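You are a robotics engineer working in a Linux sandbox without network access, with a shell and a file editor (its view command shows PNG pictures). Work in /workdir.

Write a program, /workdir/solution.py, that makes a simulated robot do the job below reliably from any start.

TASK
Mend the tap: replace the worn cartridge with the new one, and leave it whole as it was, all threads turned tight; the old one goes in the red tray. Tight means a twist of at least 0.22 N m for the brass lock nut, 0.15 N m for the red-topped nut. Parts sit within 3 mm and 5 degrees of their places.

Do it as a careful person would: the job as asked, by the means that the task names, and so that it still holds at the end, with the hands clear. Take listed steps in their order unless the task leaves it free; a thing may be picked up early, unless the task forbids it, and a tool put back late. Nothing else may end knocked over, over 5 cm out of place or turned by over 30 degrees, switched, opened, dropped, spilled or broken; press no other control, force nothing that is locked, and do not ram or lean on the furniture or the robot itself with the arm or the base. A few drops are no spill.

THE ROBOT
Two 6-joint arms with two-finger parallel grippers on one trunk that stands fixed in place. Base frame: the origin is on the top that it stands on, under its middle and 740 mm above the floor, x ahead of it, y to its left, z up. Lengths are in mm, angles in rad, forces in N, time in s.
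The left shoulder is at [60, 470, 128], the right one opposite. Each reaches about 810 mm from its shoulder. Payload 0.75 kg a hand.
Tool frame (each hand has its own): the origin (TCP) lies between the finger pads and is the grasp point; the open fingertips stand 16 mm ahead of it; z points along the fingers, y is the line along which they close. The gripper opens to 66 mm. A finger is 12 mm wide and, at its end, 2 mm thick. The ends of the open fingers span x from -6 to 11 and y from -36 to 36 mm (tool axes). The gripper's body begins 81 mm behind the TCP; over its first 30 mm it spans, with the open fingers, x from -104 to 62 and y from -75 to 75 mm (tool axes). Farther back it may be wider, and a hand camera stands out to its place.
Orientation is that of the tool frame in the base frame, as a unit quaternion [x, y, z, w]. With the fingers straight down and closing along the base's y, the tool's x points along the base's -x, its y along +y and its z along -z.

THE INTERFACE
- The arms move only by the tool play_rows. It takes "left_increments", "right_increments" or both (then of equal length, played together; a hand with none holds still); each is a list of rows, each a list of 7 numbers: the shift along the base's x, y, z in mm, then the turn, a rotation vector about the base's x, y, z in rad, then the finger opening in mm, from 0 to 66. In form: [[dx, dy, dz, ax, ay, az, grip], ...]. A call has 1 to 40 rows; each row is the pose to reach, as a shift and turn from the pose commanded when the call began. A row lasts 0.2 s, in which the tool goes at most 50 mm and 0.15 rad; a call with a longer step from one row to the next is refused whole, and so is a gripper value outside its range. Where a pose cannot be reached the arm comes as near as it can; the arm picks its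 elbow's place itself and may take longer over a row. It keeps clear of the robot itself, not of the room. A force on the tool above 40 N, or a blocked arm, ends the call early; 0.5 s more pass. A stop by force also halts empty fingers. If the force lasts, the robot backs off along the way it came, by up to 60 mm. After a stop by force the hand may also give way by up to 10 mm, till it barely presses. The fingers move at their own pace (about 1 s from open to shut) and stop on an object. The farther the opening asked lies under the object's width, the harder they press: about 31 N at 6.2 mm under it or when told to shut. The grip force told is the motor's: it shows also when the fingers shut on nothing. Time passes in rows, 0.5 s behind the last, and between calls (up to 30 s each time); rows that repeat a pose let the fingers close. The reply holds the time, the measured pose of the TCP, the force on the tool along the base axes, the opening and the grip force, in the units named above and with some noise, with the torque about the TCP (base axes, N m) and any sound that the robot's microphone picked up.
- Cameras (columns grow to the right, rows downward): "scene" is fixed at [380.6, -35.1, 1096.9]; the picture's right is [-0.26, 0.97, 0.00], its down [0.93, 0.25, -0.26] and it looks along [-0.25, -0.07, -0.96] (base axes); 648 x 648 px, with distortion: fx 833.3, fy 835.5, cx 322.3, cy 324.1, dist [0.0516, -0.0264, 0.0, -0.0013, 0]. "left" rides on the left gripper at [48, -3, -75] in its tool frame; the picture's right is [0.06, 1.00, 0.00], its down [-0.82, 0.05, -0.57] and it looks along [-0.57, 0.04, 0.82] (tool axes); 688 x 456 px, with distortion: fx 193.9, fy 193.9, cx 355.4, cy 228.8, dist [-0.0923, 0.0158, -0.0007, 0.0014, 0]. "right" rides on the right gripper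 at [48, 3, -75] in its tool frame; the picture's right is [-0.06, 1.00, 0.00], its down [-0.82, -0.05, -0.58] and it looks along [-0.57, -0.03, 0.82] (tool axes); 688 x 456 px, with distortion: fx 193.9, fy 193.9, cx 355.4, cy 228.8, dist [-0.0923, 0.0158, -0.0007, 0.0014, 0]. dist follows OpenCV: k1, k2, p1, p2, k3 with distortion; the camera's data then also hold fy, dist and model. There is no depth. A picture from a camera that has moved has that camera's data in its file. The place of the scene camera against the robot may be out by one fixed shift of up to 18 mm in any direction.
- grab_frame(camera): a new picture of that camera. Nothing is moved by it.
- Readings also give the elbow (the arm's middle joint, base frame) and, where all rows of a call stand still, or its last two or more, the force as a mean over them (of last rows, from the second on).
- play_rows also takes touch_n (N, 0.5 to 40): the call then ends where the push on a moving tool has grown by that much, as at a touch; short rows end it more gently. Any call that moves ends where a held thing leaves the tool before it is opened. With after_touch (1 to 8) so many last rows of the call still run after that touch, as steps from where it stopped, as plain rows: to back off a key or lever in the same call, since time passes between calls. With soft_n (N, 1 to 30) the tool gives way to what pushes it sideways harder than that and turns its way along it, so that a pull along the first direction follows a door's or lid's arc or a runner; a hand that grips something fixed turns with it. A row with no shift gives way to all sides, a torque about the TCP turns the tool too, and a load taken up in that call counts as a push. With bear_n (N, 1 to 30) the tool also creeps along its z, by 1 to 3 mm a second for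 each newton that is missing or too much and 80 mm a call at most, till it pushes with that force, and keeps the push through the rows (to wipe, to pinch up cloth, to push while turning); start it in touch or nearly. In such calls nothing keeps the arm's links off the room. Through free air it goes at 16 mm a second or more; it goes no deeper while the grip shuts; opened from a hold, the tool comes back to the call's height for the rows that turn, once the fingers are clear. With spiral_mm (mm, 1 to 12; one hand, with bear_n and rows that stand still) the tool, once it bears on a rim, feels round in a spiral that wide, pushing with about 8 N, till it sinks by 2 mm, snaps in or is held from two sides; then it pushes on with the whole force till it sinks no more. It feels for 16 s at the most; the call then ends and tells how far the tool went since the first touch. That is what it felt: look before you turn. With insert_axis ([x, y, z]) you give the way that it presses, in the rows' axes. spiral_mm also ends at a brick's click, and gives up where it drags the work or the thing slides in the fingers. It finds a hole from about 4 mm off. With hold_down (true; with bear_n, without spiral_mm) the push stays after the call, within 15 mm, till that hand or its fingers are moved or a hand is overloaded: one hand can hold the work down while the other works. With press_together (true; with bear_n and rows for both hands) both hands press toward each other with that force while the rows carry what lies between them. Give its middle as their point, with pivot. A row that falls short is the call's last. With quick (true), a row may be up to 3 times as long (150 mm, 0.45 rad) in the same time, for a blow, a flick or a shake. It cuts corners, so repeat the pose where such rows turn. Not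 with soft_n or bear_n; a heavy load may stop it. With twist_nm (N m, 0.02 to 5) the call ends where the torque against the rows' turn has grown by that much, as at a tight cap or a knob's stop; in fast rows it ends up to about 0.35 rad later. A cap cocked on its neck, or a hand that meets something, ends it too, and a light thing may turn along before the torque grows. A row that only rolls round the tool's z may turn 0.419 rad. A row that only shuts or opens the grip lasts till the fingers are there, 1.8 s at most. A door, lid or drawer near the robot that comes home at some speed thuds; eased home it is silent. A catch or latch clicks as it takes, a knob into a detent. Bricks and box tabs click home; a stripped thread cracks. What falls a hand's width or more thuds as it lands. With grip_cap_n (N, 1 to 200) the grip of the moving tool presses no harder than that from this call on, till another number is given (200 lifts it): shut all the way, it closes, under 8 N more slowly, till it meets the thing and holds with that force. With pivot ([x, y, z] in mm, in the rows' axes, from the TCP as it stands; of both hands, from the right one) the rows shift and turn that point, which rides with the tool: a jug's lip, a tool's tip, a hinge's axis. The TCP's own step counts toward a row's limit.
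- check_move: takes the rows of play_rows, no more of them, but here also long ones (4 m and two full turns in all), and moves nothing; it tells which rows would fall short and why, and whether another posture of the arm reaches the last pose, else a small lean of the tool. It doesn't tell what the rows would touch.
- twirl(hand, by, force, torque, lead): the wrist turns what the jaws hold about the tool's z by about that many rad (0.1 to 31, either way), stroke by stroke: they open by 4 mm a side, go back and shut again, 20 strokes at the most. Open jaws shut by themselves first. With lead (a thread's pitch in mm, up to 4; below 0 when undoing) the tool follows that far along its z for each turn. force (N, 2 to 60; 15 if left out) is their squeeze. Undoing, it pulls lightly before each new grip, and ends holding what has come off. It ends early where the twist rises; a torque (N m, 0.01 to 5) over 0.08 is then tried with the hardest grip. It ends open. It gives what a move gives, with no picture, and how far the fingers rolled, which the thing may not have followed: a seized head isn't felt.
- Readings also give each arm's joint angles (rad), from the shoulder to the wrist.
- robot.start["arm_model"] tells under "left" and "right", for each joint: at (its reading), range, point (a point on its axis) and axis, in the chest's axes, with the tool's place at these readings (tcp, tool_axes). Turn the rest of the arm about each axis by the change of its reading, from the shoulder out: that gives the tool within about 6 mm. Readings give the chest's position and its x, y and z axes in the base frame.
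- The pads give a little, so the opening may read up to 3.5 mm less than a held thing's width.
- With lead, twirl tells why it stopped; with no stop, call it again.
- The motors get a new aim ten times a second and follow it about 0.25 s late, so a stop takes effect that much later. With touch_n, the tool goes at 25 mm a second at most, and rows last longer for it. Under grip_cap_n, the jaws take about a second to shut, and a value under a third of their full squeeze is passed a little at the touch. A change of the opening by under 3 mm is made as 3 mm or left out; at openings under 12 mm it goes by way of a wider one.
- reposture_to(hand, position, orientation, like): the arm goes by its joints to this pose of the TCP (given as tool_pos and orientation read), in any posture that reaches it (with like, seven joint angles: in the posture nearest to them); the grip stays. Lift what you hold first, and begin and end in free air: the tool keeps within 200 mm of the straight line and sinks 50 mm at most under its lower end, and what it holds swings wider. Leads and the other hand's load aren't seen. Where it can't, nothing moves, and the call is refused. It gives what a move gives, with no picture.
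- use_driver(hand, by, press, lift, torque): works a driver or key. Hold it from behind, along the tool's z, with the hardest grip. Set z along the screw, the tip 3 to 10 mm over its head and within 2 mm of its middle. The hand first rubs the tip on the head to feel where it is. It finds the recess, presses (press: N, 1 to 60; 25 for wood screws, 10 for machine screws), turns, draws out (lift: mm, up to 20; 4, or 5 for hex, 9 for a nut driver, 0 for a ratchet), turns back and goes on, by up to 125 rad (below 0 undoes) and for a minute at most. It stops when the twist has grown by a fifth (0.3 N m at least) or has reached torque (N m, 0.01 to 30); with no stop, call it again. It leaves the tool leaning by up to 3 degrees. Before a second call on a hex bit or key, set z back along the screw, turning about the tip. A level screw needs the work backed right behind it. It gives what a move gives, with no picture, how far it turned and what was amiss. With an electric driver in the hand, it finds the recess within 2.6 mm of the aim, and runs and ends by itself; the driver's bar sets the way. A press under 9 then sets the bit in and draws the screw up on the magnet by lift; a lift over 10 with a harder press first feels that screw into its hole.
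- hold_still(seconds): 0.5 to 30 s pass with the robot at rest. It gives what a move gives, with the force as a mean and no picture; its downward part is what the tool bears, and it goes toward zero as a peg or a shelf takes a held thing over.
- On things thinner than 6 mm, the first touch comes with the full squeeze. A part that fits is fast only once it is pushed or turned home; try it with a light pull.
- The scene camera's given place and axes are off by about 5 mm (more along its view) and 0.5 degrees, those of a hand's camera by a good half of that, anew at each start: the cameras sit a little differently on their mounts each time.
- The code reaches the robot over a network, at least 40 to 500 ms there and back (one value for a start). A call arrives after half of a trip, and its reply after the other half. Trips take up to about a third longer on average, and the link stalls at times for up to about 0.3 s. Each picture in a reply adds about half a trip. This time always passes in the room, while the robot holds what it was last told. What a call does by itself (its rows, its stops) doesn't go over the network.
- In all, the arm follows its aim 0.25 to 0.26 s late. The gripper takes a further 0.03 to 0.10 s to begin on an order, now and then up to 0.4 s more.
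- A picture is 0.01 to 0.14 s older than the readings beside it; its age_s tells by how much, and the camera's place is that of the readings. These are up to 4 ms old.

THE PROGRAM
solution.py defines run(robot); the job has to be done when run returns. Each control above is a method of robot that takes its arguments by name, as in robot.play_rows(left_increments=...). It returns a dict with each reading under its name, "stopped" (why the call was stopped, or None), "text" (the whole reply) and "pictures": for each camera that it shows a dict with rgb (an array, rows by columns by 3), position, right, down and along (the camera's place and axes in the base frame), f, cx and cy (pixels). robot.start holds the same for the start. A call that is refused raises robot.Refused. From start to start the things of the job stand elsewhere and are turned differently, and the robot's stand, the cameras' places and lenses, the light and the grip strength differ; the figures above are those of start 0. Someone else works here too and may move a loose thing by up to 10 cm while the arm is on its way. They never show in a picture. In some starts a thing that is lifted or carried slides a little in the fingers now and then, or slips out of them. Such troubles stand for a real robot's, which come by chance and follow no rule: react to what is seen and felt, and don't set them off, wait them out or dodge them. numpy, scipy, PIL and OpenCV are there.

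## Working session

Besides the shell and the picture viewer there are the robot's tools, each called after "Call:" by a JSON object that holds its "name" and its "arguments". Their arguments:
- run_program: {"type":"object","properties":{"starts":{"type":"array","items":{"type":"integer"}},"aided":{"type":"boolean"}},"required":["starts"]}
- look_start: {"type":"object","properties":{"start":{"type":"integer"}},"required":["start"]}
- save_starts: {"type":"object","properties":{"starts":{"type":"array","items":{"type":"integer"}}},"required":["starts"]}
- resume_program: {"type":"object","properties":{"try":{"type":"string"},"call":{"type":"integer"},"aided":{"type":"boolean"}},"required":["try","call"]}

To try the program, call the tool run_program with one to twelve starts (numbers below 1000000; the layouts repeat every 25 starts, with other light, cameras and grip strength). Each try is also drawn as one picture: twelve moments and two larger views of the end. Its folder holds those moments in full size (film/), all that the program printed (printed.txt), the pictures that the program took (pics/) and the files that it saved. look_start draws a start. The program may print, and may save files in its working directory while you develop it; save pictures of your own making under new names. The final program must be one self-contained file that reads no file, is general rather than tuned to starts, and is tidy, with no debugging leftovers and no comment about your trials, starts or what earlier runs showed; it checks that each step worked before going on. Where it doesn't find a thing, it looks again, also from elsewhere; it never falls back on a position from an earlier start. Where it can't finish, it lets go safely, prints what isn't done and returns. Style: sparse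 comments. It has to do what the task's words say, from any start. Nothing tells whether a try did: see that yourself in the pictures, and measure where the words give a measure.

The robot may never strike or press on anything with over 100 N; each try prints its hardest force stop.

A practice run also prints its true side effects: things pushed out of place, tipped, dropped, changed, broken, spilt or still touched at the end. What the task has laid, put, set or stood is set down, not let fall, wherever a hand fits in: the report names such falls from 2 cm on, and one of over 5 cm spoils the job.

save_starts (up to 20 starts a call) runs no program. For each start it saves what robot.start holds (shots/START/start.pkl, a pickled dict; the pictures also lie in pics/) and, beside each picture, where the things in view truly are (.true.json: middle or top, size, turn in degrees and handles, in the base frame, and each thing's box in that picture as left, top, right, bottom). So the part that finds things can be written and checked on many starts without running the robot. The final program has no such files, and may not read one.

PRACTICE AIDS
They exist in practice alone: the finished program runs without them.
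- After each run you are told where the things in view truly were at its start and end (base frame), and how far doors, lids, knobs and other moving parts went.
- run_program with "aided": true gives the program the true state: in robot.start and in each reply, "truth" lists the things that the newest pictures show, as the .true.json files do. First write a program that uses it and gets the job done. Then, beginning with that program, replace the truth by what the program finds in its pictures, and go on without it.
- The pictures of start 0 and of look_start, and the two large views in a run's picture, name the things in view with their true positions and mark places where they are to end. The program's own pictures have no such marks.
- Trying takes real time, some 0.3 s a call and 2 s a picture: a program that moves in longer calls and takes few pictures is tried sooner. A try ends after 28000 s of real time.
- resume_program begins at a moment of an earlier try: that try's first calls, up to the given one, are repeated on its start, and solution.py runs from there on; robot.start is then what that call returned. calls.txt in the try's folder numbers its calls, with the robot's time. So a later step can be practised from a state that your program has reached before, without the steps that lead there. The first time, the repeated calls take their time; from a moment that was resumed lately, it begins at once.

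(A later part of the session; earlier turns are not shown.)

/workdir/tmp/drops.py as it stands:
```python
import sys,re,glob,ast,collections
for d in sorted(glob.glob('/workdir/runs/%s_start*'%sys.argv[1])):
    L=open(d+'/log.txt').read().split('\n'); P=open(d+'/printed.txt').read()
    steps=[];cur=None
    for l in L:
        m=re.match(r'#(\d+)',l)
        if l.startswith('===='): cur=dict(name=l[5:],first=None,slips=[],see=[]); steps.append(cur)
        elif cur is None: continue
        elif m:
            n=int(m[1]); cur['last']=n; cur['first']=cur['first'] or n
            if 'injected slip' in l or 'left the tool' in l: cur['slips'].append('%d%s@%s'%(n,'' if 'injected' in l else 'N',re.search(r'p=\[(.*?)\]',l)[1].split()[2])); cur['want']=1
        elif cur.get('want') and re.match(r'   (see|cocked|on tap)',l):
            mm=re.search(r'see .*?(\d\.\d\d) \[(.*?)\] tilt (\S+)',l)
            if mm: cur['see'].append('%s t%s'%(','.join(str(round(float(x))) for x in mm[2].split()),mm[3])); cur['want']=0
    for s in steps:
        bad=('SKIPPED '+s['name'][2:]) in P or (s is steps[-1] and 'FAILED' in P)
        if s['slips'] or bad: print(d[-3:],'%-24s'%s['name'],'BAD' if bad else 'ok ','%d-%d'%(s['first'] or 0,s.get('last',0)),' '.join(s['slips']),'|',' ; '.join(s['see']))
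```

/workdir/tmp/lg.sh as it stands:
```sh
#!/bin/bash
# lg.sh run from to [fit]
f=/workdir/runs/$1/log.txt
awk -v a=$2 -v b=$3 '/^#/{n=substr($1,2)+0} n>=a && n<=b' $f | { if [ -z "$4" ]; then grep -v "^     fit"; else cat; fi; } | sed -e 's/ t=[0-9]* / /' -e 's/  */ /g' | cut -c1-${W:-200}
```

Call:
{"name": "run_program", "arguments": {"starts": [250,251,252,253,254,255,256,257,258,259,260,261], "aided": true}}

```text
start 250: the program ran to its end; ended at 1403 s after 872 calls; force stops 0; side effects: tap nut was dropped, not set down; tap head was dropped, not set down; picture: runs/056_start250/film.png
truly, at the start (base frame, mm): new cartridge middle [116.0, -299.0, 44.0], turned 72.0 degrees; cross handle middle [115.0, -50.0, 138.0], turned 90.0 degrees; gold dome cover middle [115.0, -50.0, 99.0], turned 90.0 degrees; red-topped nut top [-135.0, -50.0, 0.0], turned 90.0 degrees; scrap tray top [112.0, 124.0, 4.0], turned 96.0 degrees
truly, at the end (base frame, mm): cross handle middle [115.0, -50.0, 138.0], turned -90.0 degrees; gold dome cover middle [115.0, -50.0, 99.0], turned 132.0 degrees; red-topped nut top [-135.0, -50.0, 0.0], turned 90.0 degrees; worn cartridge middle [117.0, 123.0, 48.0], turned 42.0 degrees; scrap tray top [112.0, 124.0, 4.0], turned 96.0 degrees
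the red-topped nut slipped in the fingers
the cross handle slipped in the fingers
the dome cover slipped in the fingers
  #247 move<travel<approach stopped in row 8 (right hand): the held thing left the tool; the commanded pose is now the measured one 
the dome cover slipped in the fingers
the worn cartridge slipped in the fingers
the lock nut slipped in the fingers
  #484 move<travel<look_from  ['right hand out of reach, approached as far as the arm can: row 7 (row 7: the arm would mee']
the right arm fell short of its aim
the dome cover slipped in the fingers
the cross handle slipped in the fingers
the red-topped nut slipped in the fingers
9 fit red-topped nut     from call 764  t=1392 real=1285 at=[  0.2  -0.  153. ] axis=[ 0.1 -0.1]
end at call 867

start 251: the program ran to its end; ended at 1451 s after 897 calls; force stops 0; side effects: none; picture: runs/056_start251/film.png
truly, at the start (base frame, mm): new cartridge middle [146.0, -302.0, 44.0], turned -72.0 degrees; cross handle middle [115.0, 0.0, 138.0], turned 90.0 degrees; gold dome cover middle [115.0, 0.0, 99.0], turned 90.0 degrees; red-topped nut top [-135.0, 0.0, 0.0], turned 90.0 degrees; scrap tray top [173.0, 219.0, 4.0], turned 87.0 degrees; red tray middle [173.0, 219.0, 15.0], turned 87.0 degrees
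truly, at the end (base frame, mm): cross handle middle [115.0, 0.0, 138.0], turned 90.0 degrees; gold dome cover middle [115.0, 0.0, 99.0], turned -39.0 degrees; red-topped nut top [-135.0, 0.0, 0.0], turned 90.0 degrees; worn cartridge middle [171.0, 218.0, 48.0], turned -92.0 degrees; scrap tray top [173.0, 219.0, 4.0], turned 87.0 degrees; red tray middle [173.0, 219.0, 15.0], turned 87.0 degrees
the red-topped nut slipped in the fingers
the red-topped nut is not where it was
the cross handle slipped in the fingers
the worn cartridge slipped in the fingers
the new cartridge slipped in the fingers
the dome cover slipped in the fingers
the cross handle slipped in the fingers
the red-topped nut slipped in the fingers
9 fit red-topped nut     from call 799  t=1440 real=1263 at=[ -0.2   0.3 153.9] axis=[-0.3  0.4]
end at call 892

start 252: the program ran to its end; ended at 912 s after 608 calls; force stops 0; side effects: none; picture: runs/056_start252/film.png
truly, at the start (base frame, mm): new cartridge middle [174.0, -120.0, 44.0], turned -117.0 degrees; cross handle middle [115.0, 0.0, 138.0], turned 90.0 degrees; gold dome cover middle [115.0, 0.0, 99.0], turned 90.0 degrees; scrap tray top [123.0, 220.0, 4.0], turned 74.0 degrees; red tray middle [123.0, 220.0, 15.0], turned 74.0 degrees
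truly, at the end (base frame, mm): cross handle middle [115.0, 1.0, 138.0], turned 90.0 degrees; gold dome cover middle [115.0, 0.0, 99.0], turned 81.0 degrees; worn cartridge middle [123.0, 222.0, 48.0], turned 118.0 degrees; scrap tray top [123.0, 220.0, 4.0], turned 74.0 degrees; red tray middle [123.0, 220.0, 15.0], turned 74.0 degrees
the dome cover slipped in the fingers
the dome cover slipped in the fingers
the fingers did not close on the dome cover
the red-topped nut slipped in the fingers
9 fit red-topped nut     from call 513  t=901 real=861 at=[ -0.2   0.  153.3] axis=[-0.1 -0.2]
end at call 603

start 253: the program ran to its end; ended at 957 s after 590 calls; force stops 0; side effects: none; picture: runs/056_start253/film.png
truly, at the start (base frame, mm): new cartridge middle [140.0, -160.0, 44.0], turned 46.0 degrees; cross handle middle [115.0, 0.0, 138.0], turned 90.0 degrees; gold dome cover middle [115.0, 0.0, 99.0], turned 90.0 degrees; red-topped nut top [-135.0, 0.0, 0.0], turned 90.0 degrees; scrap tray top [28.0, 193.0, 4.0], turned 109.0 degrees; red tray middle [28.0, 193.0, 15.0], turned 109.0 degrees
truly, at the end (base frame, mm): cross handle middle [115.0, 0.0, 138.0], turned 89.0 degrees; gold dome cover middle [115.0, 0.0, 99.0], turned 90.0 degrees; red-topped nut top [-135.0, 0.0, 0.0], turned 90.0 degrees; worn cartridge middle [23.0, 192.0, 48.0], turned -107.0 degrees; scrap tray top [28.0, 193.0, 4.0], turned 109.0 degrees; red tray middle [28.0, 193.0, 15.0], turned 109.0 degrees
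the cross handle slipped in the fingers
the worn cartridge slipped in the fingers
the cross handle slipped in the fingers
8 fit cross handle       from call 461  t=831 real=749 at=[ -0.2   0.8 123.7] axis=[-0.1  0. ]
9 fit red-topped nut     from call 510  t=947 real=899 at=[ -0.3  -0.  152.9] axis=[-0.2 -0.1]
end at call 585

start 254: the program ran to its end; ended at 1501 s after 852 calls; force stops 0; side effects: none; picture: runs/056_start254/film.png
truly, at the start (base frame, mm): new cartridge middle [49.0, -169.0, 44.0], turned 154.0 degrees; cross handle middle [115.0, 0.0, 138.0], turned 90.0 degrees; gold dome cover middle [115.0, 0.0, 99.0], turned 90.0 degrees; worn cartridge middle [115.0, 0.0, 120.0], turned 90.0 degrees; scrap tray top [129.0, 179.0, 4.0], turned 72.0 degrees; red tray middle [129.0, 179.0, 15.0], turned 72.0 degrees
truly, at the end (base frame, mm): cross handle middle [115.0, 0.0, 138.0], turned 90.0 degrees; gold dome cover middle [115.0, 0.0, 99.0], turned -6.0 degrees; worn cartridge middle [132.0, 180.0, 48.0], turned 117.0 degrees; scrap tray top [129.0, 179.0, 4.0], turned 72.0 degrees; red tray middle [129.0, 179.0, 15.0], turned 72.0 degrees
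the red-topped nut slipped in the fingers
the cross handle slipped in the fingers
the dome cover slipped in the fingers
the lock nut slipped in the fingers
the new cartridge slipped in the fingers
the lock nut slipped in the fingers
the dome cover slipped in the fingers
the cross handle slipped in the fingers
8 fit cross handle       from call 718  t=1375 real=1136 at=[ -0.5  -0.3 124.8] axis=[0.3 0.2]
9 fit red-topped nut     from call 778  t=1488 real=1237 at=[  0.    0.  152.4] axis=[ 0.1 -0.1]
end at call 847

start 255: the program ran to its end; ended at 1495 s after 796 calls; force stops 0; side effects: none; picture: runs/056_start255/film.png
truly, at the start (base frame, mm): new cartridge middle [188.0, -200.0, 44.0], turned 58.0 degrees; cross handle middle [115.0, -100.0, 138.0], turned 90.0 degrees; gold dome cover middle [115.0, -100.0, 99.0], turned 90.0 degrees; worn cartridge middle [115.0, -100.0, 120.0], turned 90.0 degrees; scrap tray top [175.0, 149.0, 4.0], turned 55.0 degrees
truly, at the end (base frame, mm): new cartridge middle [115.0, -100.0, 120.0], turned 52.0 degrees; cross handle middle [116.0, -100.0, 138.0], turned 90.0 degrees; gold dome cover middle [115.0, -100.0, 99.0], turned 86.0 degrees; worn cartridge middle [173.0, 150.0, 48.0], turned 59.0 degrees; scrap tray top [175.0, 149.0, 4.0], turned 55.0 degrees; red tray middle [175.0, 149.0, 15.0], turned 55.0 degrees
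the right arm was stopped: injected slip
the worn cartridge slipped in the fingers
the new cartridge slipped in the fingers
the lock nut slipped in the fingers
  #388 move<travel<close_in  ['right hand out of reach, approached as far as the arm can: row 1 (row 1: the arm would mee']
the dome cover slipped in the fingers
  #571 lower<close_in<pick  ['right hand out of reach, approached as far as the arm can: row 1 (row 1: the arm would mee']
the fingers met something over the dome cover
the cross handle slipped in the fingers
the fingers did not close on the cross handle
8 fit cross handle       from call 650  t=1343 real=1125 at=[  0.1   0.2 124.3] axis=[ 0.1 -0.5]
9 fit red-topped nut     from call 714  t=1483 real=1252 at=[ -0.4  -0.  153.1] axis=[-0.1 -0.2]
end at call 791

start 256: the program ran to its end; ended at 962 s after 597 calls; force stops 0; side effects: none; picture: runs/056_start256/film.png
truly, at the start (base frame, mm): new cartridge middle [247.0, -120.0, 44.0], turned -100.0 degrees; cross handle middle [115.0, 50.0, 138.0], turned 90.0 degrees; gold dome cover middle [115.0, 50.0, 99.0], turned 90.0 degrees; red-topped nut top [-135.0, 50.0, 0.0], turned 90.0 degrees; scrap tray top [154.0, 295.0, 4.0], turned 98.0 degrees; red tray middle [154.0, 295.0, 15.0], turned 98.0 degrees
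truly, at the end (base frame, mm): cross handle middle [115.0, 50.0, 138.0], turned 89.0 degrees; gold dome cover middle [115.0, 50.0, 99.0], turned 92.0 degrees; red-topped nut top [-135.0, 50.0, 0.0], turned 90.0 degrees; worn cartridge middle [155.0, 292.0, 48.0], turned 52.0 degrees; scrap tray top [154.0, 295.0, 4.0], turned 98.0 degrees; red tray middle [154.0, 295.0, 15.0], turned 98.0 degrees
the lock nut slipped in the fingers
the worn cartridge slipped in the fingers
the lock nut slipped in the fingers
the dome cover slipped in the fingers
7 fit dome cover         from call 430  t=792 real=730 at=[-0.5 -0.  80.5] axis=[-0.2  0.1]
8 fit cross handle       from call 486  t=834 real=777 at=[  0.6   0.2 123.6] axis=[0.3 0.1]
9 fit red-topped nut     from call 516  t=951 real=931 at=[ -0.    0.  152.9] axis=[0.1 0. ]
end at call 592

start 257: the program ran to its end; ended at 1194 s after 769 calls; force stops 0; side effects: none; picture: runs/056_start257/film.png
truly, at the start (base frame, mm): new cartridge middle [19.0, -153.0, 44.0], turned -122.0 degrees; cross handle middle [115.0, -100.0, 138.0], turned 90.0 degrees; gold dome cover middle [115.0, -100.0, 99.0], turned 90.0 degrees; red-topped nut top [-135.0, -100.0, 0.0], turned 90.0 degrees; scrap tray top [183.0, 135.0, 4.0], turned 122.0 degrees
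truly, at the end (base frame, mm): cross handle middle [115.0, -100.0, 138.0], turned 90.0 degrees; gold dome cover middle [115.0, -100.0, 99.0], turned 110.0 degrees; red-topped nut top [-135.0, -100.0, 0.0], turned 90.0 degrees; worn cartridge middle [181.0, 133.0, 48.0], turned -164.0 degrees; scrap tray top [183.0, 135.0, 4.0], turned 122.0 degrees; red tray middle [183.0, 135.0, 15.0], turned 122.0 degrees
the cross handle slipped in the fingers
the dome cover slipped in the fingers
the lock nut slipped in the fingers
the worn cartridge slipped in the fingers
the lock nut slipped in the fingers
the dome cover slipped in the fingers
the red-topped nut slipped in the fingers
9 fit red-topped nut     from call 617  t=1184 real=1073 at=[ -0.2  -0.1 153.1] axis=[-0.3 -0.3]
end at call 764

start 258: the program ran to its end; ended at 1296 s after 773 calls; force stops 0; side effects: none; picture: runs/056_start258/film.png
truly, at the start (base frame, mm): new cartridge middle [189.0, -209.0, 44.0], turned -102.0 degrees; cross handle middle [115.0, -100.0, 138.0], turned 90.0 degrees; gold dome cover middle [115.0, -100.0, 99.0], turned 90.0 degrees; red-topped nut top [-135.0, -100.0, 0.0], turned 90.0 degrees; worn cartridge middle [115.0, -100.0, 120.0], turned 90.0 degrees; scrap tray top [119.0, 135.0, 4.0], turned 75.0 degrees
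truly, at the end (base frame, mm): cross handle middle [115.0, -100.0, 138.0], turned 0.0 degrees; gold dome cover middle [115.0, -100.0, 99.0], turned 90.0 degrees; red-topped nut top [-135.0, -100.0, 0.0], turned 90.0 degrees; worn cartridge middle [113.0, 134.0, 48.0], turned -146.0 degrees; scrap tray top [119.0, 135.0, 4.0], turned 75.0 degrees; red tray middle [119.0, 135.0, 15.0], turned 75.0 degrees
the red-topped nut slipped in the fingers
the lock nut slipped in the fingers
the worn cartridge slipped in the fingers
the new cartridge slipped in the fingers
the lock nut slipped in the fingers
the dome cover slipped in the fingers
the cross handle slipped in the fingers
  #586 move<put_on<fit stopped in row 1 (right hand): the held thing left the tool; the commanded pose is now the measured one 
the red-topped nut slipped in the fingers
  #607 roll<unscrew<take_off stopped in row 6 (right hand): the held thing left the tool; the commanded pose is now the measured one 
the red-topped nut slipped in the fingers
  #628 roll<unscrew<take_off stopped in row 6 (right hand): the held thing left the tool; the commanded pose is now the measured one 
the red-topped nut slipped in the fingers
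  #649 roll<unscrew<take_off stopped in row 6 (right hand): the held thing left the tool; the commanded pose is now the measured one 
the red-topped nut slipped in the fingers
9 fit red-topped nut     from call 567  t=1284 real=1126 at=[ -0.3   0.1 153.3] axis=[-0.6  0.1]
end at call 768

start 259: the program ran to its end; ended at 1527 s after 818 calls; force stops 0; side effects: tap nut on the floor; picture: runs/056_start259/film.png
truly, at the start (base frame, mm): new cartridge middle [175.0, -191.0, 44.0], turned 30.0 degrees; cross handle middle [115.0, 0.0, 138.0], turned 90.0 degrees; gold dome cover middle [115.0, 0.0, 99.0], turned 90.0 degrees; scrap tray top [145.0, 185.0, 4.0], turned 77.0 degrees; red tray middle [145.0, 185.0, 15.0], turned 77.0 degrees
truly, at the end (base frame, mm): new cartridge middle [115.0, 0.0, 120.0], turned -113.0 degrees; cross handle middle [115.0, 0.0, 138.0], turned 89.0 degrees; brass lock nut middle [304.0, 464.0, -725.0], turned -110.0 degrees; gold dome cover middle [115.0, 0.0, 99.0], turned 86.0 degrees; worn cartridge middle [145.0, 185.0, 48.0], turned 81.0 degrees; scrap tray top [145.0, 184.0, 4.0], turned 77.0 degrees; red tray middle [145.0, 184.0, 15.0], turned 77.0 degrees
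right arm fell short of its aim
  #177 move<close_in<pick  ['right hand out of reach, approached as far as the arm can: row 1 (row 1: the arm would mee']
the right arm fell short of its aim
  #191 move<close_in<pick  ['right hand out of reach, approached as far as the arm can: row 1 (row 1: the arm would mee']
the right arm fell short of its aim
  #203 move<close_in<pick  ['right hand out of reach, approached as far as the arm can: row 1 (row 1: the arm would mee']
the right arm fell short of its aim
  #229 move<close_in<pick  ['right hand out of reach, approached as far as the arm can: row 1 (row 1: the arm would mee']
the right arm fell short of its aim
  #243 move<close_in<pick  ['right hand out of reach, approached as far as the arm can: row 1 (row 1: the arm would mee']
the right arm fell short of its aim
  #255 move<close_in<pick  ['right hand out of reach, approached as far as the arm can: row 1 (row 1: the arm would mee']
the right arm fell short of its aim
  #269 move<close_in<pick  ['right hand out of reach, approached as far as the arm can: row 1 (row 1: the arm would mee']
the right arm fell short of its aim
  #282 move<close_in<pick  ['right hand out of reach, approached as far as the arm can: row 1 (row 1: the arm would mee']
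the right arm fell short of its aim
  #294 move<close_in<pick  ['right hand out of reach, approached as far as the arm can: row 5 (row 5: the arm would mee']
the right arm fell short of its aim
  #307 move<close_in<pick  ['right hand out of reach, approached as far as the arm can: row 1 (row 1: the arm would mee']
the right arm fell short of its aim
SKIPPED strip red-topped nut Trouble('the red-topped nut could not be handled')
the lock nut slipped in the fingers
the worn cartridge slipped in the fingers
  #570 move<travel<put_on injected slip ['heard: thud, thud, thud, thud']
the lock nut slipped in the fingers
SKIPPED fit lock nut Trouble('the lock nut was not found')
7 fit dome cover         from call 609  t=1213 real=995 at=[-0.5  0.2 79.3] axis=[-0.3  0.1]
8 fit cross handle       from call 648  t=1249 real=1020 at=[  0.   -0.  124.6] axis=[ 0.3 -0. ]
the red-topped nut is not where it was
the red-topped nut is not where it was
the red-topped nut is not where it was
  #804 move<close_in<pick  ['right hand out of reach, approached as far as the arm can: row 1 (row 1: the arm would mee']
the right arm fell short of its aim
SKIPPED fit red-topped nut Trouble('the hand cannot get at the red-topped nut')
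end at call 813

start 260: the program ran to its end; ended at 909 s after 598 calls; force stops 0; side effects: none; picture: runs/056_start260/film.png
truly, at the start (base frame, mm): new cartridge middle [149.0, -196.0, 44.0], turned 1.0 degrees; cross handle middle [115.0, -50.0, 138.0], turned 90.0 degrees; gold dome cover middle [115.0, -50.0, 99.0], turned 90.0 degrees; red-topped nut top [-135.0, -50.0, 0.0], turned 90.0 degrees; scrap tray top [177.0, 144.0, 4.0], turned 106.0 degrees
truly, at the end (base frame, mm): new cartridge middle [115.0, -50.0, 120.0], turned 1.0 degrees; cross handle middle [115.0, -50.0, 138.0], turned 91.0 degrees; gold dome cover middle [115.0, -50.0, 99.0], turned 75.0 degrees; red-topped nut top [-135.0, -50.0, 0.0], turned 90.0 degrees; worn cartridge middle [175.0, 145.0, 48.0], turned 66.0 degrees; scrap tray top [177.0, 144.0, 4.0], turned 106.0 degrees; red tray middle [177.0, 144.0, 15.0], turned 106.0 degrees
the cross handle slipped in the fingers
the dome cover slipped in the fingers
the dome cover slipped in the fingers
the red-topped nut slipped in the fingers
9 fit red-topped nut     from call 490  t=898 real=864 at=[  0.2   0.3 151.2] axis=[ 0.6 -0. ]
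end at call 593

start 261: the program ran to its end; ended at 1255 s after 758 calls; force stops 0; side effects: none; picture: runs/056_start261/film.png
truly, at the start (base frame, mm): new cartridge middle [99.0, -284.0, 44.0], turned 157.0 degrees; cross handle middle [115.0, 0.0, 138.0], turned 90.0 degrees; gold dome cover middle [115.0, 0.0, 99.0], turned 90.0 degrees; red-topped nut top [-135.0, 0.0, 0.0], turned 90.0 degrees; worn cartridge middle [115.0, 0.0, 120.0], turned 90.0 degrees; scrap tray top [118.0, 247.0, 4.0], turned 93.0 degrees; red tray middle [118.0, 247.0, 15.0], turned 93.0 degrees
truly, at the end (base frame, mm): cross handle middle [115.0, -1.0, 138.0], turned 0.0 degrees; gold dome cover middle [115.0, 0.0, 99.0], turned 118.0 degrees; red-topped nut top [-135.0, 0.0, 0.0], turned 90.0 degrees; worn cartridge middle [114.0, 252.0, 48.0], turned 90.0 degrees; scrap tray top [118.0, 247.0, 4.0], turned 93.0 degrees; red tray middle [118.0, 247.0, 15.0], turned 93.0 degrees
the cross handle slipped in the fingers
the new cartridge slipped in the fingers
the dome cover slipped in the fingers
the cross handle slipped in the fingers
the red-topped nut slipped in the fingers
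9 fit red-topped nut     from call 655  t=1244 real=1146 at=[ -0.2  -0.2 152.7] axis=[ 0.  -0.1]
end at call 753
```

```bash
cd /workdir; python3 tmp/drops.py 056 | grep -E "^(250|258|259)" | cut -c1-150; grep -E "INJECT|thud" runs/056_start250/log.txt | cut -c1-170;  grep -h tight runs/056_*/log.txt | cut -c1-130
```

```text
250 0 strip red-topped nut   ok  42-167 86@197.4 | -181,-242,0 t1.57
250 1 strip cross handle     ok  168-221 180@202.8 | 43,-191,0 t3.14
250 2 strip dome cover       ok  222-256 231@168.9 247N@205.4 | 29,-154,0 t0.00
250 4 scrap worn cartridge   ok  325-393 343@80.4 | -160,211,0 t0.00
250 6 fit lock nut           ok  424-655 436@202.5 | -173,-104,0 t3.14
250 7 fit dome cover         ok  656-718 673@156.6 | 
250 8 fit cross handle       ok  719-764 729@215.4 | -70,-175,0 t0.00
250 9 fit red-topped nut     ok  765-872 772@202.5 | -113,-100,0 t0.00
258 0 strip red-topped nut   ok  37-113 82@194.6 | -130,-37,0 t0.00
258 3 strip lock nut         ok  163-244 217@203.3 | 0,-149,0 t0.00
258 4 scrap worn cartridge   ok  245-317 257@177.4 | 109,101,0 t0.00
258 5 fit new cartridge      ok  318-364 329@157.2 | 76,-107,0 t0.00
258 6 fit lock nut           ok  365-460 374@206.5 | 1,-148,0 t0.00
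258 7 fit dome cover         ok  461-517 475@171.1 | 
258 8 fit cross handle       ok  518-567 531@215.1 | 
258 9 fit red-topped nut     ok  568-773 585@186.8 586N@190.6 607N@172.8 628N@173.4 649N@173. | 
259 0 strip red-topped nut   BAD 42-307 88@201.3 | -246,-408,0 t1.57
259 3 strip lock nut         ok  359-420 411@200.5 | 131,-122,0 t0.00
259 4 scrap worn cartridge   ok  421-499 432@143.5 | -144,143,0 t0.00
259 6 fit lock nut           BAD 562-609 570@203.9 | 
259 9 fit red-topped nut     BAD 675-818  | 
  INJECT red-topped nut call<send<move<take_off<fetch from [ -0.   2. 180.] row 4
#86 t=157 r move<take_off<fetch          p=[  1.2  -0.4 197.4] tilt=[-0.1 -0. ] yaw=1.80 open=0.0 gf=24 F=[-1.4 -7.3 -2.8] Mz=-0.16 dev=[-3  5 -6  1 -1 -7] injected slip 
  INJECT cross handle call<send<move<travel<approach from [  0.   0. 202.] row 8
#180 t=318 r move<travel<approach         p=[ -40.5 -151.   202.8] tilt=[0.  0.2] yaw=-0.41 open=0.0 gf=24 F=[0.4 7.1 1.6] Mz=-0.03 dev=[ 1 -9  4 -1 -1 -1] injected slip 
  INJECT dome cover call<send<move<take_off<fetch from [ -0.   1. 114.] row 3
#247 t=432 r move<travel<approach         p=[  26.3 -155.4  205.4] tilt=[0.1 0.3] yaw=0.57 open=0.0 gf=25 F=[ 0.4 -1.5 -1.5] Mz=0.03 dev=[ 3  0 -3 -1  1  1] stopped in ro
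  INJECT worn cartridge call<send<move<travel<scrap from [-125.  176.  150.] row 4
  INJECT lock nut call<send<move<travel<put_on from [-180.  -71.  202.] row 1
  INJECT dome cover call<send<lower<put_on<fit from [ -2.   1. 160.] row 0
  INJECT cross handle call<send<move<travel<put_on from [ -73. -158.  216.] row 2
#729 t=1187 r move<travel<put_on           p=[-39.8 -88.6 215.4] tilt=[-0.1 -0.2] yaw=1.35 open=0.0 gf=25 F=[-0.5 -7.8 -4.6] Mz=0.12 dev=[-1  4 -9  0  1  6] injected slip
  INJECT red-topped nut call<send<move<travel<put_on from [-112. -100.   21.] row 4
   tight lock nut turned 19.50 idle 0.14 [0.01 0.   0.04 0.09 0.17 0.22 0.31 0.38 0.49]
   tight red-topped nut turned 19.63 idle 0.15 [-0.02  0.    0.    0.03  0.05  0.14  0.14  0.24  0.25]
   tight lock nut turned 19.40 idle 0.14 [ 0.02 -0.04 -0.08  0.05  0.11  0.3   0.31  0.42  0.45]
   tight red-topped nut turned 19.29 idle 0.14 [ 0.01  0.01 -0.01 -0.02 -0.02  0.02  0.14  0.27  0.27]
   tight lock nut turned 19.23 idle 0.15 [-0.05 -0.09  0.01  0.02  0.    0.16  0.26  0.37  0.42]
   tight red-topped nut turned 19.33 idle 0.15 [-0.02 -0.1   0.   -0.03 -0.02  0.04  0.09  0.23  0.26]
   tight lock nut turned 19.16 idle 0.15 [-0.02  0.01 -0.04 -0.01  0.05  0.15  0.33  0.44  0.42]
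   tight red-topped nut turned 19.39 idle 0.14 [-0.02  0.    0.   -0.04  0.03  0.12  0.21  0.23  0.26]
   tight lock nut turned 19.22 idle 0.13 [-0.01  0.   -0.03  0.03  0.17  0.32  0.32  0.42  0.49]
   tight red-topped nut turned 19.33 idle 0.14 [-0.03  0.04  0.04  0.02  0.01  0.05  0.09  0.23  0.23]
   tight lock nut turned 19.46 idle 0.18 [0.01 0.05 0.11 0.17 0.3  0.31 0.22 0.06 0.3 ]
   tight red-topped nut turned 19.71 idle 0.14 [-0.01  0.02  0.02  0.07  0.17  0.22  0.1   0.29  0.05]
   tight lock nut turned 19.19 idle 0.15 [0.01 0.06 0.04 0.05 0.   0.01 0.16 0.36 0.54]
   tight red-topped nut turned 19.39 idle 0.15 [ 0.    0.   -0.01  0.    0.04  0.12  0.21  0.26  0.25]
   tight lock nut turned 19.60 idle 0.14 [0.01 0.04 0.03 0.01 0.   0.27 0.26 0.39 0.38]
   tight red-topped nut turned 19.55 idle 0.12 [ 0.03  0.01 -0.03 -0.01  0.03  0.15  0.22  0.26  0.28]
   tight lock nut turned 19.23 idle 0.17 [-0.01  0.01  0.02  0.03  0.01  0.06  0.24  0.38  0.38]
   tight red-topped nut turned 19.44 idle 0.15 [ 0.    0.04 -0.02  0.02  0.03  0.11  0.24  0.18  0.27]
   tight lock nut turned 19.29 idle 0.14 [ 0.04  0.02  0.01 -0.03  0.1   0.32  0.55  0.1   0.26]
   tight red-topped nut turned 19.97 idle 0.17 [0.04 0.13 0.13 0.29 0.21 0.21 0.13 0.1  0.41]
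   tight lock nut turned 19.12 idle 0.15 [ 0.01 -0.02 -0.01  0.02  0.    0.04  0.17  0.37  0.37]
   tight red-topped nut turned 19.55 idle 0.14 [-0.01 -0.01  0.    0.07  0.18 -0.03  0.17  0.28  0.25]
```

```bash
cd /workdir; W=150 tmp/lg.sh 056_start250 180 221 | grep -E "see |grip<|set_down" | cut -c1-150; echo;  W=150 tmp/lg.sh 056_start250 436 590 | grep -E "see |grip<pick|release<set_down|out of" | cut -c1-150; W=170 tmp/lg.sh 056_start258 583 612
```

```text
 see cross handle 0.76 [ 42.7 -190.9 0. ] tilt 3.14 turn 0.32
 see cross handle 0.50 [ 46.7 -186.8 0.1] tilt 3.14 turn 0.32
#200 r fingers<grip<pick p=[ 54. -190.6 23.4] tilt=[-36.3 17.9] yaw=-0.46 open=33.2 gf=33 F=[3. 0.2 3.1] Mz=0.03 dev=[ 6 -1 9 1 -4 2] 
#209 r lower<set_down<set_aside p=[ -54. -153.4 38.9] tilt=[46.8 11.5] yaw=0.24 open=33.2 gf=33 F=[-2.7 1.4 2.9] Mz=-0.10 dev=[-6 4 8 -3 -2 8] 
#210 r lower<set_down<set_aside p=[ -53.9 -153.7 34.9] tilt=[46.9 11.4] yaw=0.24 open=33.2 gf=33 F=[-2.7 1.5 3.7] Mz=-0.08 dev=[-6 2 8 -4 -2 8] 
#211 r lower<set_down<set_aside p=[ -53.9 -153.6 31.3] tilt=[46.9 11.4] yaw=0.24 open=33.2 gf=33 F=[-3. 1.6 2.1] Mz=-0.08 dev=[-6 2 9 -4 -3 8] 
#212 r lower<set_down<set_aside p=[ -53.7 -153.3 27.8] tilt=[46.9 11.5] yaw=0.24 open=33.2 gf=33 F=[-1.6 1.2 3.5] Mz=-0.06 dev=[-6 3 8 -2 -2 6] 
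#213 r lower<set_down<set_aside p=[ -52.9 -152.5 27.3] tilt=[47.1 11.8] yaw=0.24 open=33.2 gf=33 F=[-3.1 0.6 11.3] Mz=0.03 dev=[ -6 9 8 4 -12 1] 
#214 r lower<set_down<set_aside p=[ -53.1 -152.5 27.1] tilt=[47.4 12. ] yaw=0.24 open=33.2 gf=32 F=[-5.2 -2.2 19.1] Mz=0.04 dev=[-11 14 9 9 -27 3] 
#215 r slack<set_down<set_aside p=[ -53.1 -152.4 27.1] tilt=[47.4 12.1] yaw=0.25 open=33.2 gf=33 F=[-0.5 0.2 -1.4] Mz=0.00 dev=[-1 -3 -2 2 -1 -3] 
#216 r slack<release<set_down p=[ -53.1 -152.4 27.1] tilt=[47.4 12.1] yaw=0.25 open=33.2 gf=33 F=[ 0.3 0.2 -1.3] Mz=0.03 dev=[ 0 -2 -1 0 0 0] 
#217 r fingers<release<set_down p=[ -53.1 -152.4 27.2] tilt=[47.4 12.1] yaw=0.25 open=57.1 gf=0 F=[-0.6 0.4 -1.5] Mz=-0.02 dev=[ 0 -2 -1 0 0 0] 
#218 r move<rise<set_down p=[-111.9 -165.9 64.2] tilt=[47.5 12.2] yaw=0.25 open=57.1 gf=0 F=[ 2.6 -0.7 -5.8] Mz=0.09 dev=[ 6 -12 -6 2 0 -4] 
#219 r move<rise<set_down p=[-112.4 -166.8 195.4] tilt=[47.2 12.7] yaw=0.26 open=57.1 gf=0 F=[ 1. -1.2 -5.3] Mz=0.07 dev=[ 0 -6 -12 0 5 -5] 
#220 r move<rise<set_down p=[-111.6 -165.6 198. ] tilt=[0.5 1. ] yaw=0.26 open=57.1 gf=0 F=[-0.5 -2.4 -5.3] Mz=-0.11 dev=[ -9 -3 -10 7 2 -10] 
#221 LOOK strip cross handle set_down<set_aside<fetch [('new cartr', [116.0, -299.0, 44.0], 72.0, 0), ('cross han', [40.0, -207.0, 14.0], 148.0, 0), (
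 see cross handle 0.72 [ -74.8 -157.9 -0. ] tilt 0.00 turn 1.01

 see lock nut 0.56 [-172.7 -104.4 -0.1] tilt 3.14 turn 0.09
 see lock nut 0.89 [-172.4 -105. -0.1] tilt 3.14 turn 0.09
#455 r fingers<grip<pick p=[-170.8 -104.8 20.6] tilt=[0.2 0. ] yaw=-0.00 open=45.8 gf=33 F=[-2.8 4.2 5.4] Mz=-0.06 dev=[ -9 3 8 6 1 -10] 
#464 r slack<release<set_down p=[ 122.4 -110. 22.9] tilt=[0.3 0. ] yaw=-0.01 open=45.6 gf=33 F=[-0.8 1. -0.8] Mz=-0.05 dev=[ 0 -2 -2 1 3 -1] 
#465 r fingers<release<set_down p=[ 121.9 -110.8 23.1] tilt=[ 0. -0.3] yaw=-0.01 open=62.6 gf=0 F=[-2.7 -4.3 -0.1] Mz=-0.02 dev=[ 0 -3 0 0 -5 0] 
 see lock nut 0.78 [ 120.9 -110.7 0. ] tilt 3.14 turn 0.09
 see lock nut 0.57 [ 120.2 -110.3 0.1] tilt 3.14 turn 0.09
#479 r fingers<grip<pick p=[ 127.9 -111. 18.5] tilt=[-35.1 0.3] yaw=-0.01 open=45.8 gf=33 F=[4.1 3. 4.2] Mz=-0.01 dev=[ 7 9 3 2 0 -8] 
#498 r slack<release<set_down p=[-183.2 -63.7 32.9] tilt=[23. 35.7] yaw=0.99 open=45.6 gf=32 F=[ 1.5 -0.8 -2.3] Mz=0.06 dev=[ 0 -2 -1 0 0 1] 
#499 r fingers<release<set_down p=[-182.9 -63. 33.8] tilt=[23.2 35.9] yaw=0.99 open=62.6 gf=0 F=[-0.3 0.7 0.4] Mz=0.09 dev=[-1 -3 0 6 -6 -8] 
 see lock nut 0.86 [-184.2 -63.9 -0.1] tilt 1.57 turn 1.01
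 see lock nut 0.81 [-184.2 -62.3 -0.1] tilt 1.57 turn 0.99
#514 r fingers<grip<pick p=[-182. -64.6 32.1] tilt=[ 0.1 -0.1] yaw=-0.58 open=23.7 gf=33 F=[ 1.2 -0.1 2.8] Mz=0.03 dev=[ 6 5 4 -1 0 6] 
#529 r slack<release<set_down p=[130.8 -90.4 34.6] tilt=[ 0. -0.1] yaw=-1.76 open=23.1 gf=33 F=[-0.9 -0.4 -0.3] Mz=-0.02 dev=[ 1 -3 0 -2 0 2] 
#530 r fingers<release<set_down p=[131.2 -90.8 34.6] tilt=[ 0.2 -0.3] yaw=-1.76 open=62.2 gf=0 F=[-0.6 -2.6 -0.3] Mz=0.07 dev=[-1 -4 1 4 -2 -3] 
 see lock nut 0.84 [128.4 -89.3 -0. ] tilt 1.57 turn -0.18
 see lock nut 0.85 [129.3 -88.3 0.1] tilt 1.57 turn -0.18
#545 r fingers<grip<pick p=[136.7 -90.1 30.4] tilt=[-34.6 6.1] yaw=-0.17 open=45.6 gf=33 F=[0.4 0.8 3.7] Mz=-0.06 dev=[-6 7 7 2 -2 -5] 
#563 r slack<release<set_down p=[-173.5 -161.6 24.5] tilt=[22.9 35.7] yaw=1.00 open=45.6 gf=33 F=[ 1.3 -2.6 1.8] Mz=-0.06 dev=[ 0 -2 -1 0 0 0] 
#564 r fingers<release<set_down p=[-173.3 -161.5 24.6] tilt=[22.9 35.8] yaw=1.00 open=62.6 gf=0 F=[ 1.2 -0.2 0.5] Mz=0.15 dev=[ 0 -2 -2 3 0 -4] 
 see lock nut 0.75 [-173.7 -161.8 -0.1] tilt 0.00 turn 0.99
 see lock nut 0.81 [-173.7 -160.6 -0.2] tilt 0.00 turn 0.99
#576 r fingers<grip<pick p=[-174. -160.4 27.2] tilt=[ 0.1 -0.1] yaw=-0.01 open=45.6 gf=33 F=[-2.4 1.2 4.4] Mz=-0.07 dev=[-7 3 10 3 -2 -9] 
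#583 r lower<put_on<fit p=[ -0.3 0.9 193.5] tilt=[ 0.2 -0. ] yaw=0.01 open=23.8 gf=33 F=[0. 0.8 3.9] Mz=-0.09 dev=[-8 6 7 4 0 -8] 
#584 r lower<put_on<fit p=[ -0.4 0.2 191.9] tilt=[ 0.2 -0.3] yaw=0.01 open=23.8 gf=32 F=[0.1 4.4 2.1] Mz=-0.08 dev=[ -8 -13 16 4 -13 -8] 
 INJECT red-topped nut call<send<lower<put_on<fit from [ -0. 0. 192.] row 1
#585 r lower<put_on<fit p=[ -0.2 -0.1 186.8] tilt=[ 0.2 -0. ] yaw=0.00 open=22.2 gf=33 F=[-0.4 1.3 3.6] Mz=-0.02 dev=[-3 6 7 0 2 -1] injected slip 
#586 r move<put_on<fit p=[ -0.1 -0.3 190.6] tilt=[0.2 0.5] yaw=0.00 open=0.0 gf=26 F=[-1. -1.4 -1.1] Mz=-0.09 dev=[-4 0 -2 1 1 -4] stopped in row 1 (right hand): the held
#587 r slack<release<recover p=[ -0.2 -0.6 190.7] tilt=[0.2 0.4] yaw=0.00 open=0.0 gf=26 F=[1. 0.1 0. ] Mz=0.05 dev=[ 0 -3 0 0 -2 0] 
#588 r fingers<release<recover p=[ -0.1 1.1 190.6] tilt=[0.3 1. ] yaw=0.00 open=39.0 gf=0 F=[1.2 4. 1.6] Mz=0.11 dev=[-1 -2 -2 1 8 -1] 
#589 r move<rise<recover p=[ -0.4 1.1 194.4] tilt=[0.2 0.9] yaw=0.00 open=39.0 gf=0 F=[ 0.5 0.9 -4.1] Mz=0.03 dev=[ 0 -12 -8 0 1 0] 
#590 r move<travel<look_from p=[ -0.2 0.5 195.1] tilt=[0.1 0.4] yaw=0.00 open=66.0 gf=0 F=[-2.1 -7.4 -3.2] Mz=-0.15 dev=[ -6 8 -10 1 5 -8] 
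#591 LOOK fit red-topped nut look_from<recover<carry_out [('new cartr', [115.0, -101.0, 120.0], -101.0, 0), ('cross han', [115.0, -100.0, 138.0], 1.0, 0), ('gold dome', [
 on tap red-topped nut [ -0.2 -0.1 156.2] yaw -0.00 share 0.87 like 1.01
#592 r move<travel<take_off p=[ 0.2 1.1 210.1] tilt=[ 0. -0.3] yaw=0.00 open=66.0 gf=0 F=[-1.3 -7. -3. ] Mz=-0.06 dev=[-4 4 -5 2 -2 -5] 
#593 r move<travel<take_off p=[ 0.1 -0.6 209.4] tilt=[ 0. -0.3] yaw=0.00 open=39.0 gf=0 F=[0.4 9. 2.2] Mz=-0.08 dev=[ -5 -12 6 1 -3 -6] 
#594 r move<travel<take_off p=[ 0.2 -1.3 191.8] tilt=[ 0. -0.] yaw=0.00 open=39.0 gf=0 F=[-0.6 2.6 3. ] Mz=-0.09 dev=[-5 7 4 2 -1 -5] 
#595 LOOK fit red-topped nut take_off<fetch<fit [('new cartr', [115.0, -101.0, 120.0], -101.0, 0), ('cross han', [115.0, -100.0, 138.0], 1.0, 0), ('gold dome', [115.0, -1
 on tap red-topped nut [ -0.1 -0. 155.6] yaw -0.00 share 0.86 like 0.93
#596 r move<take_off<fetch p=[ -0.9 0.1 192.6] tilt=[ 0. -0.1] yaw=0.00 open=39.0 gf=0 F=[-0.2 -7.9 -3.2] Mz=0.14 dev=[ 5 6 -6 2 -1 5] 
#597 r lower<take_off<fetch p=[ -0.1 -0.1 184.8] tilt=[-0.1 0.1] yaw=0.00 open=39.0 gf=0 F=[-0.3 0.5 3.8] Mz=-0.09 dev=[-4 8 4 0 2 -6] 
#598 r lower<take_off<fetch p=[ -1.4 1.4 177.7] tilt=[ 0. -0.] yaw=0.01 open=39.0 gf=0 F=[0.9 0.1 3.9] Mz=-0.09 dev=[ 3 3 11 0 -2 -2] 
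#599 r fingers<grip<take_off p=[ -1.3 -0.1 177.2] tilt=[ 0.1 -0.4] yaw=0.01 open=23.2 gf=33 F=[ 0.5 -1.1 4.2] Mz=-0.01 dev=[ 2 4 8 2 -6 -3] 
#600 r comes_loose<take_off<fetch p=[ -1.3 -0.1 177.4] tilt=[ 0.1 -0.7] yaw=0.02 open=23.2 gf=33 F=[ -1.3 -5.5 -22.4] Mz=-0.11 dev=[ 2 -19 -26 2 20 -1] 
#601 r roll<unscrew<take_off p=[ 0.3 -1.1 183.8] tilt=[ 0.2 -0.8] yaw=1.81 open=23.2 gf=33 F=[-0.6 -3.9 -5.6] Mz=-0.10 dev=[ 5 -14 -11 3 -1 -3] 
#602 r slack<release<regrip p=[ 0.4 -1.1 183.9] tilt=[ 0.4 -0.8] yaw=1.81 open=23.2 gf=32 F=[-0.7 -0.6 1.5] Mz=-0.10 dev=[-1 -2 -1 3 0 1] 
#603 r fingers<release<regrip p=[ 0.7 -0.3 184. ] tilt=[ 0.4 -0.5] yaw=1.81 open=37.2 gf=0 F=[-0.1 -1.3 -0.1] Mz=0.03 dev=[ 0 -1 -2 2 6 3] 
#604 r roll<regrip<unscrew p=[ -0.1 0.3 184. ] tilt=[ 0.3 -0.4] yaw=-1.39 open=37.2 gf=0 F=[ 0.7 1.7 -0.2] Mz=0.13 dev=[ 0 -3 0 0 4 8] 
#605 r settle<regrip<unscrew p=[ -0. 0.5 173.3] tilt=[-0.1 0.2] yaw=-1.40 open=37.2 gf=0 F=[0.3 4.3 2.4] Mz=0.11 dev=[-2 -2 5 0 1 6] 
#606 r fingers<grip<regrip p=[ -0.1 0.3 172.9] tilt=[-0.1 0.2] yaw=-1.40 open=23.2 gf=33 F=[0.2 5. 3.8] Mz=0.10 dev=[-2 -1 3 0 3 5] 
#607 r roll<unscrew<take_off p=[-21. -2.1 172.8] tilt=[-1.7 -0.5] yaw=0.56 open=0.0 gf=24 F=[0.7 1.1 0.3] Mz=0.08 dev=[ 3 -1 1 -1 0 4] stopped in row 6 (right hand): the 
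#608 r slack<release<recover p=[-21. -2.6 172.8] tilt=[-1.7 -0.6] yaw=0.55 open=0.0 gf=25 F=[-0.2 -1. -0.7] Mz=0.01 dev=[ 0 -2 -2 1 -2 -7] 
#609 r fingers<release<recover p=[-20.6 -3.1 173. ] tilt=[-1.8 -0.8] yaw=0.55 open=39.0 gf=0 F=[-1.1 -2.9 -1.9] Mz=-0.12 dev=[ 2 -2 -1 -1 -5 -7] 
#610 r move<rise<recover p=[-20.3 -3.5 196.2] tilt=[-1.7 -0.9] yaw=0.55 open=39.0 gf=0 F=[ 0.1 1.2 -4.4] Mz=0.13 dev=[ 1 -12 -7 0 -1 7] 
#611 r move<travel<look_from p=[ 2.8 1.3 197.2] tilt=[0.1 0.4] yaw=-0.01 open=66.0 gf=0 F=[-0.6 -2.5 -0.2] Mz=0.13 dev=[ 0 5 -3 0 0 4] 
#612 LOOK fit red-topped nut look_from<recover<carry_out [('new cartr', [115.0, -101.0, 120.0], -101.0, 0), ('cross han', [115.0, -100.0, 138.0], 1.0, 0), ('gold dome', [
 on tap red-topped nut [ 0. -0.1 155.4] yaw -0.00 share 0.87 like 1.01
```

```bash
cd /workdir; n=$(grep -n "tight lock" runs/056_start255/log.txt | cut -d: -f1); sed -n "$((n-14)),$((n))p" runs/056_start255/log.txt | sed -e 's/  */ /g' | cut -c1-170; n=$(grep -n "tight red" runs/056_start255/log.txt | cut -d: -f1); sed -n "$((n-14)),$((n))p" runs/056_start255/log.txt | sed -e 's/  */ /g'| cut -c1-170
```

```text
#529 t=1003 r screw_on<fit<first_lost p=[ -0.7 0.3 108.9] tilt=[-0.1 0.2] yaw=0.93 open=47.2 gf=28 F=[1.3 2.8 9.3] Mz=0.17 dev=[ 0 14 11 0 2 11] 
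#530 t=1004 r screw_on<fit<first_lost p=[ -0.6 0.3 108.8] tilt=[-0.1 0.2] yaw=0.79 open=47.2 gf=28 F=[-0.2 0.4 6.6] Mz=0.18 dev=[ 1 15 10 0 3 15] 
#531 t=1005 r screw_on<fit<first_lost p=[ -0.6 0.3 108.8] tilt=[0. 0.3] yaw=0.64 open=47.2 gf=29 F=[1.7 4.3 9.4] Mz=0.20 dev=[ 0 16 9 2 5 13] 
#532 t=1007 r screw_on<fit<first_lost p=[ -0.6 0.2 108.8] tilt=[-0.1 0.3] yaw=0.49 open=47.2 gf=29 F=[1.2 1. 7.7] Mz=0.18 dev=[ 1 16 9 0 4 14] 
#533 t=1008 r screw_on<fit<first_lost p=[ -0.6 0.2 108.7] tilt=[-0.1 0.2] yaw=0.34 open=47.2 gf=29 F=[ 0.3 -0.4 7.2] Mz=0.22 dev=[ 1 15 10 0 3 11] 
#534 t=1009 r screw_on<fit<first_lost p=[ -0.6 0.2 108.7] tilt=[-0.1 0.2] yaw=0.21 open=47.2 gf=29 F=[ 1. -1.3 6.9] Mz=0.29 dev=[ 1 15 9 0 3 18] 
#535 t=1010 r screw_on<fit<first_lost p=[ -0.6 0.1 108.7] tilt=[-0. 0.2] yaw=0.10 open=47.2 gf=29 F=[2.5 4.1 8.5] Mz=0.35 dev=[ 1 15 9 1 4 18] 
#536 t=1012 r screw_on<fit<first_lost p=[ -0.7 -0. 108.6] tilt=[0. 0.2] yaw=0.02 open=47.2 gf=29 F=[2. 4.5 9.5] Mz=0.48 dev=[ 0 16 8 2 4 26] 
#537 t=1013 r screw_on<fit<first_lost p=[ -1.2 0.1 108.3] tilt=[-0.1 0.2] yaw=-0.02 open=47.2 gf=30 F=[1.7 0.3 4.4] Mz=0.49 dev=[ 0 15 8 -1 5 26] 
#538 t=1014 r screw_on<fit<first_lost p=[ -1.4 0.2 108. ] tilt=[-0.2 0.4] yaw=-0.06 open=47.2 gf=28 F=[2.2 6.7 9.3] Mz=0.40 dev=[ 0 15 6 -2 8 23] 
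#539 t=1016 r screw_on<fit<first_lost p=[ -3.1 0.7 108. ] tilt=[-0.1 0.5] yaw=-0.14 open=46.1 gf=26 F=[-0.4 2.5 5.8] Mz=0.24 dev=[-5 16 5 -1 10 9] 
#540 t=1017 r screw_on<fit<first_lost p=[ -3.6 1. 107.7] tilt=[-0.2 0.5] yaw=-0.26 open=45.7 gf=25 F=[0.8 1.6 7.3] Mz=0.48 dev=[-6 15 6 -3 10 21] 
#541 t=1018 r slack<release<screw_on p=[ -3.6 1.1 107.7] tilt=[-0.2 0.5] yaw=-0.26 open=45.7 gf=25 F=[0.6 4.3 3.4] Mz=-0.14 dev=[ 0 -3 -1 0 0 -2] 
#542 t=1020 r fingers<release<screw_on p=[ -3.4 1.5 107.7] tilt=[-0.1 0.5] yaw=-0.26 open=62.6 gf=0 F=[0.9 2.1 0.8] Mz=-0.05 dev=[-1 -4 1 2 0 -3] 
 tight lock nut turned 19.46 idle 0.18 [0.01 0.05 0.11 0.17 0.3 0.31 0.22 0.06 0.3 ]
#776 t=1464 r roll<screw_on<fit p=[ -0.9 -0.5 174.6] tilt=[-0.2 -0.1] yaw=1.29 open=23.4 gf=29 F=[ 0.8 2.1 10.3] Mz=0.10 dev=[-1 12 14 -1 -3 14] 
#777 t=1465 r screw_on<fit<first_lost p=[ -0.8 -0.4 174.7] tilt=[-0.2 -0.1] yaw=1.08 open=23.4 gf=29 F=[-0.4 -0.4 9.3] Mz=0.13 dev=[-1 12 14 0 -2 5] 
#778 t=1467 r screw_on<fit<first_lost p=[ -1. -0.3 174.6] tilt=[-0.2 0.1] yaw=0.89 open=23.4 gf=30 F=[-1.2 0.2 9.1] Mz=0.16 dev=[-2 13 13 0 0 11] 
#779 t=1468 r screw_on<fit<first_lost p=[ -1.1 -0.1 174.6] tilt=[-0.2 -0. ] yaw=0.68 open=23.4 gf=29 F=[ 0.4 4.5 11.5] Mz=0.13 dev=[-2 12 14 0 -1 8] 
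#780 t=1469 r screw_on<fit<first_lost p=[ -1.3 0.1 174.5] tilt=[-0.3 0.2] yaw=0.48 open=23.4 gf=29 F=[0.2 0.9 8.1] Mz=0.16 dev=[-1 13 13 -3 2 6] 
#781 t=1471 r screw_on<fit<first_lost p=[ -1.5 -0. 174.5] tilt=[-0.3 0.1] yaw=0.29 open=23.4 gf=29 F=[0.1 1.5 7.6] Mz=0.16 dev=[-1 12 13 -3 0 11] 
#782 t=1472 r screw_on<fit<first_lost p=[ -1.6 0.2 174.3] tilt=[-0.4 0.2] yaw=0.09 open=23.4 gf=29 F=[ 0.6 2.6 11.5] Mz=0.21 dev=[-1 13 12 -4 3 18] 
#783 t=1473 r screw_on<fit<first_lost p=[ -1.6 0.4 174. ] tilt=[-0.6 0.3] yaw=-0.10 open=23.0 gf=29 F=[0.3 4. 8.8] Mz=0.31 dev=[ 1 13 11 -7 4 24] 
#784 t=1474 r screw_on<fit<first_lost p=[ -1.6 0.7 173.9] tilt=[-0.4 0.3] yaw=-0.23 open=23.0 gf=28 F=[-0.1 1.2 7.4] Mz=0.36 dev=[-1 12 12 -5 5 18] 
#785 t=1476 r screw_on<fit<first_lost p=[ -1.7 0.7 173.8] tilt=[-0.4 0.3] yaw=-0.29 open=23.4 gf=29 F=[-0.3 -1.6 5.8] Mz=0.24 dev=[-2 12 12 -4 5 13] 
#786 t=1477 r screw_on<fit<first_lost p=[ -2.6 1.4 173.4] tilt=[-0.4 0.5] yaw=-0.48 open=23.8 gf=29 F=[-0.5 3. 9.1] Mz=0.43 dev=[-4 12 10 -4 11 21] 
#787 t=1479 r screw_on<fit<first_lost p=[ -2.9 1.9 173.3] tilt=[-0.5 0.4] yaw=-0.53 open=23.4 gf=29 F=[-2. -1.4 4.7] Mz=0.19 dev=[-4 10 13 -7 9 13] 
#788 t=1480 r slack<release<screw_on p=[ -3. 1.9 173.3] tilt=[-0.8 0.5] yaw=-0.53 open=23.4 gf=29 F=[0.4 4.8 0.9] Mz=-0.10 dev=[ 2 -2 -1 -4 0 -2] 
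#789 t=1482 r fingers<release<screw_on p=[ -2.9 2.4 173.6] tilt=[-0.7 0.7] yaw=-0.53 open=39.2 gf=0 F=[1.4 7.1 1.6] Mz=0.06 dev=[ 2 -1 -2 -4 4 -2] 
 tight red-topped nut turned 19.71 idle 0.14 [-0.01 0.02 0.02 0.07 0.17 0.22 0.1 0.29 0.05]
```

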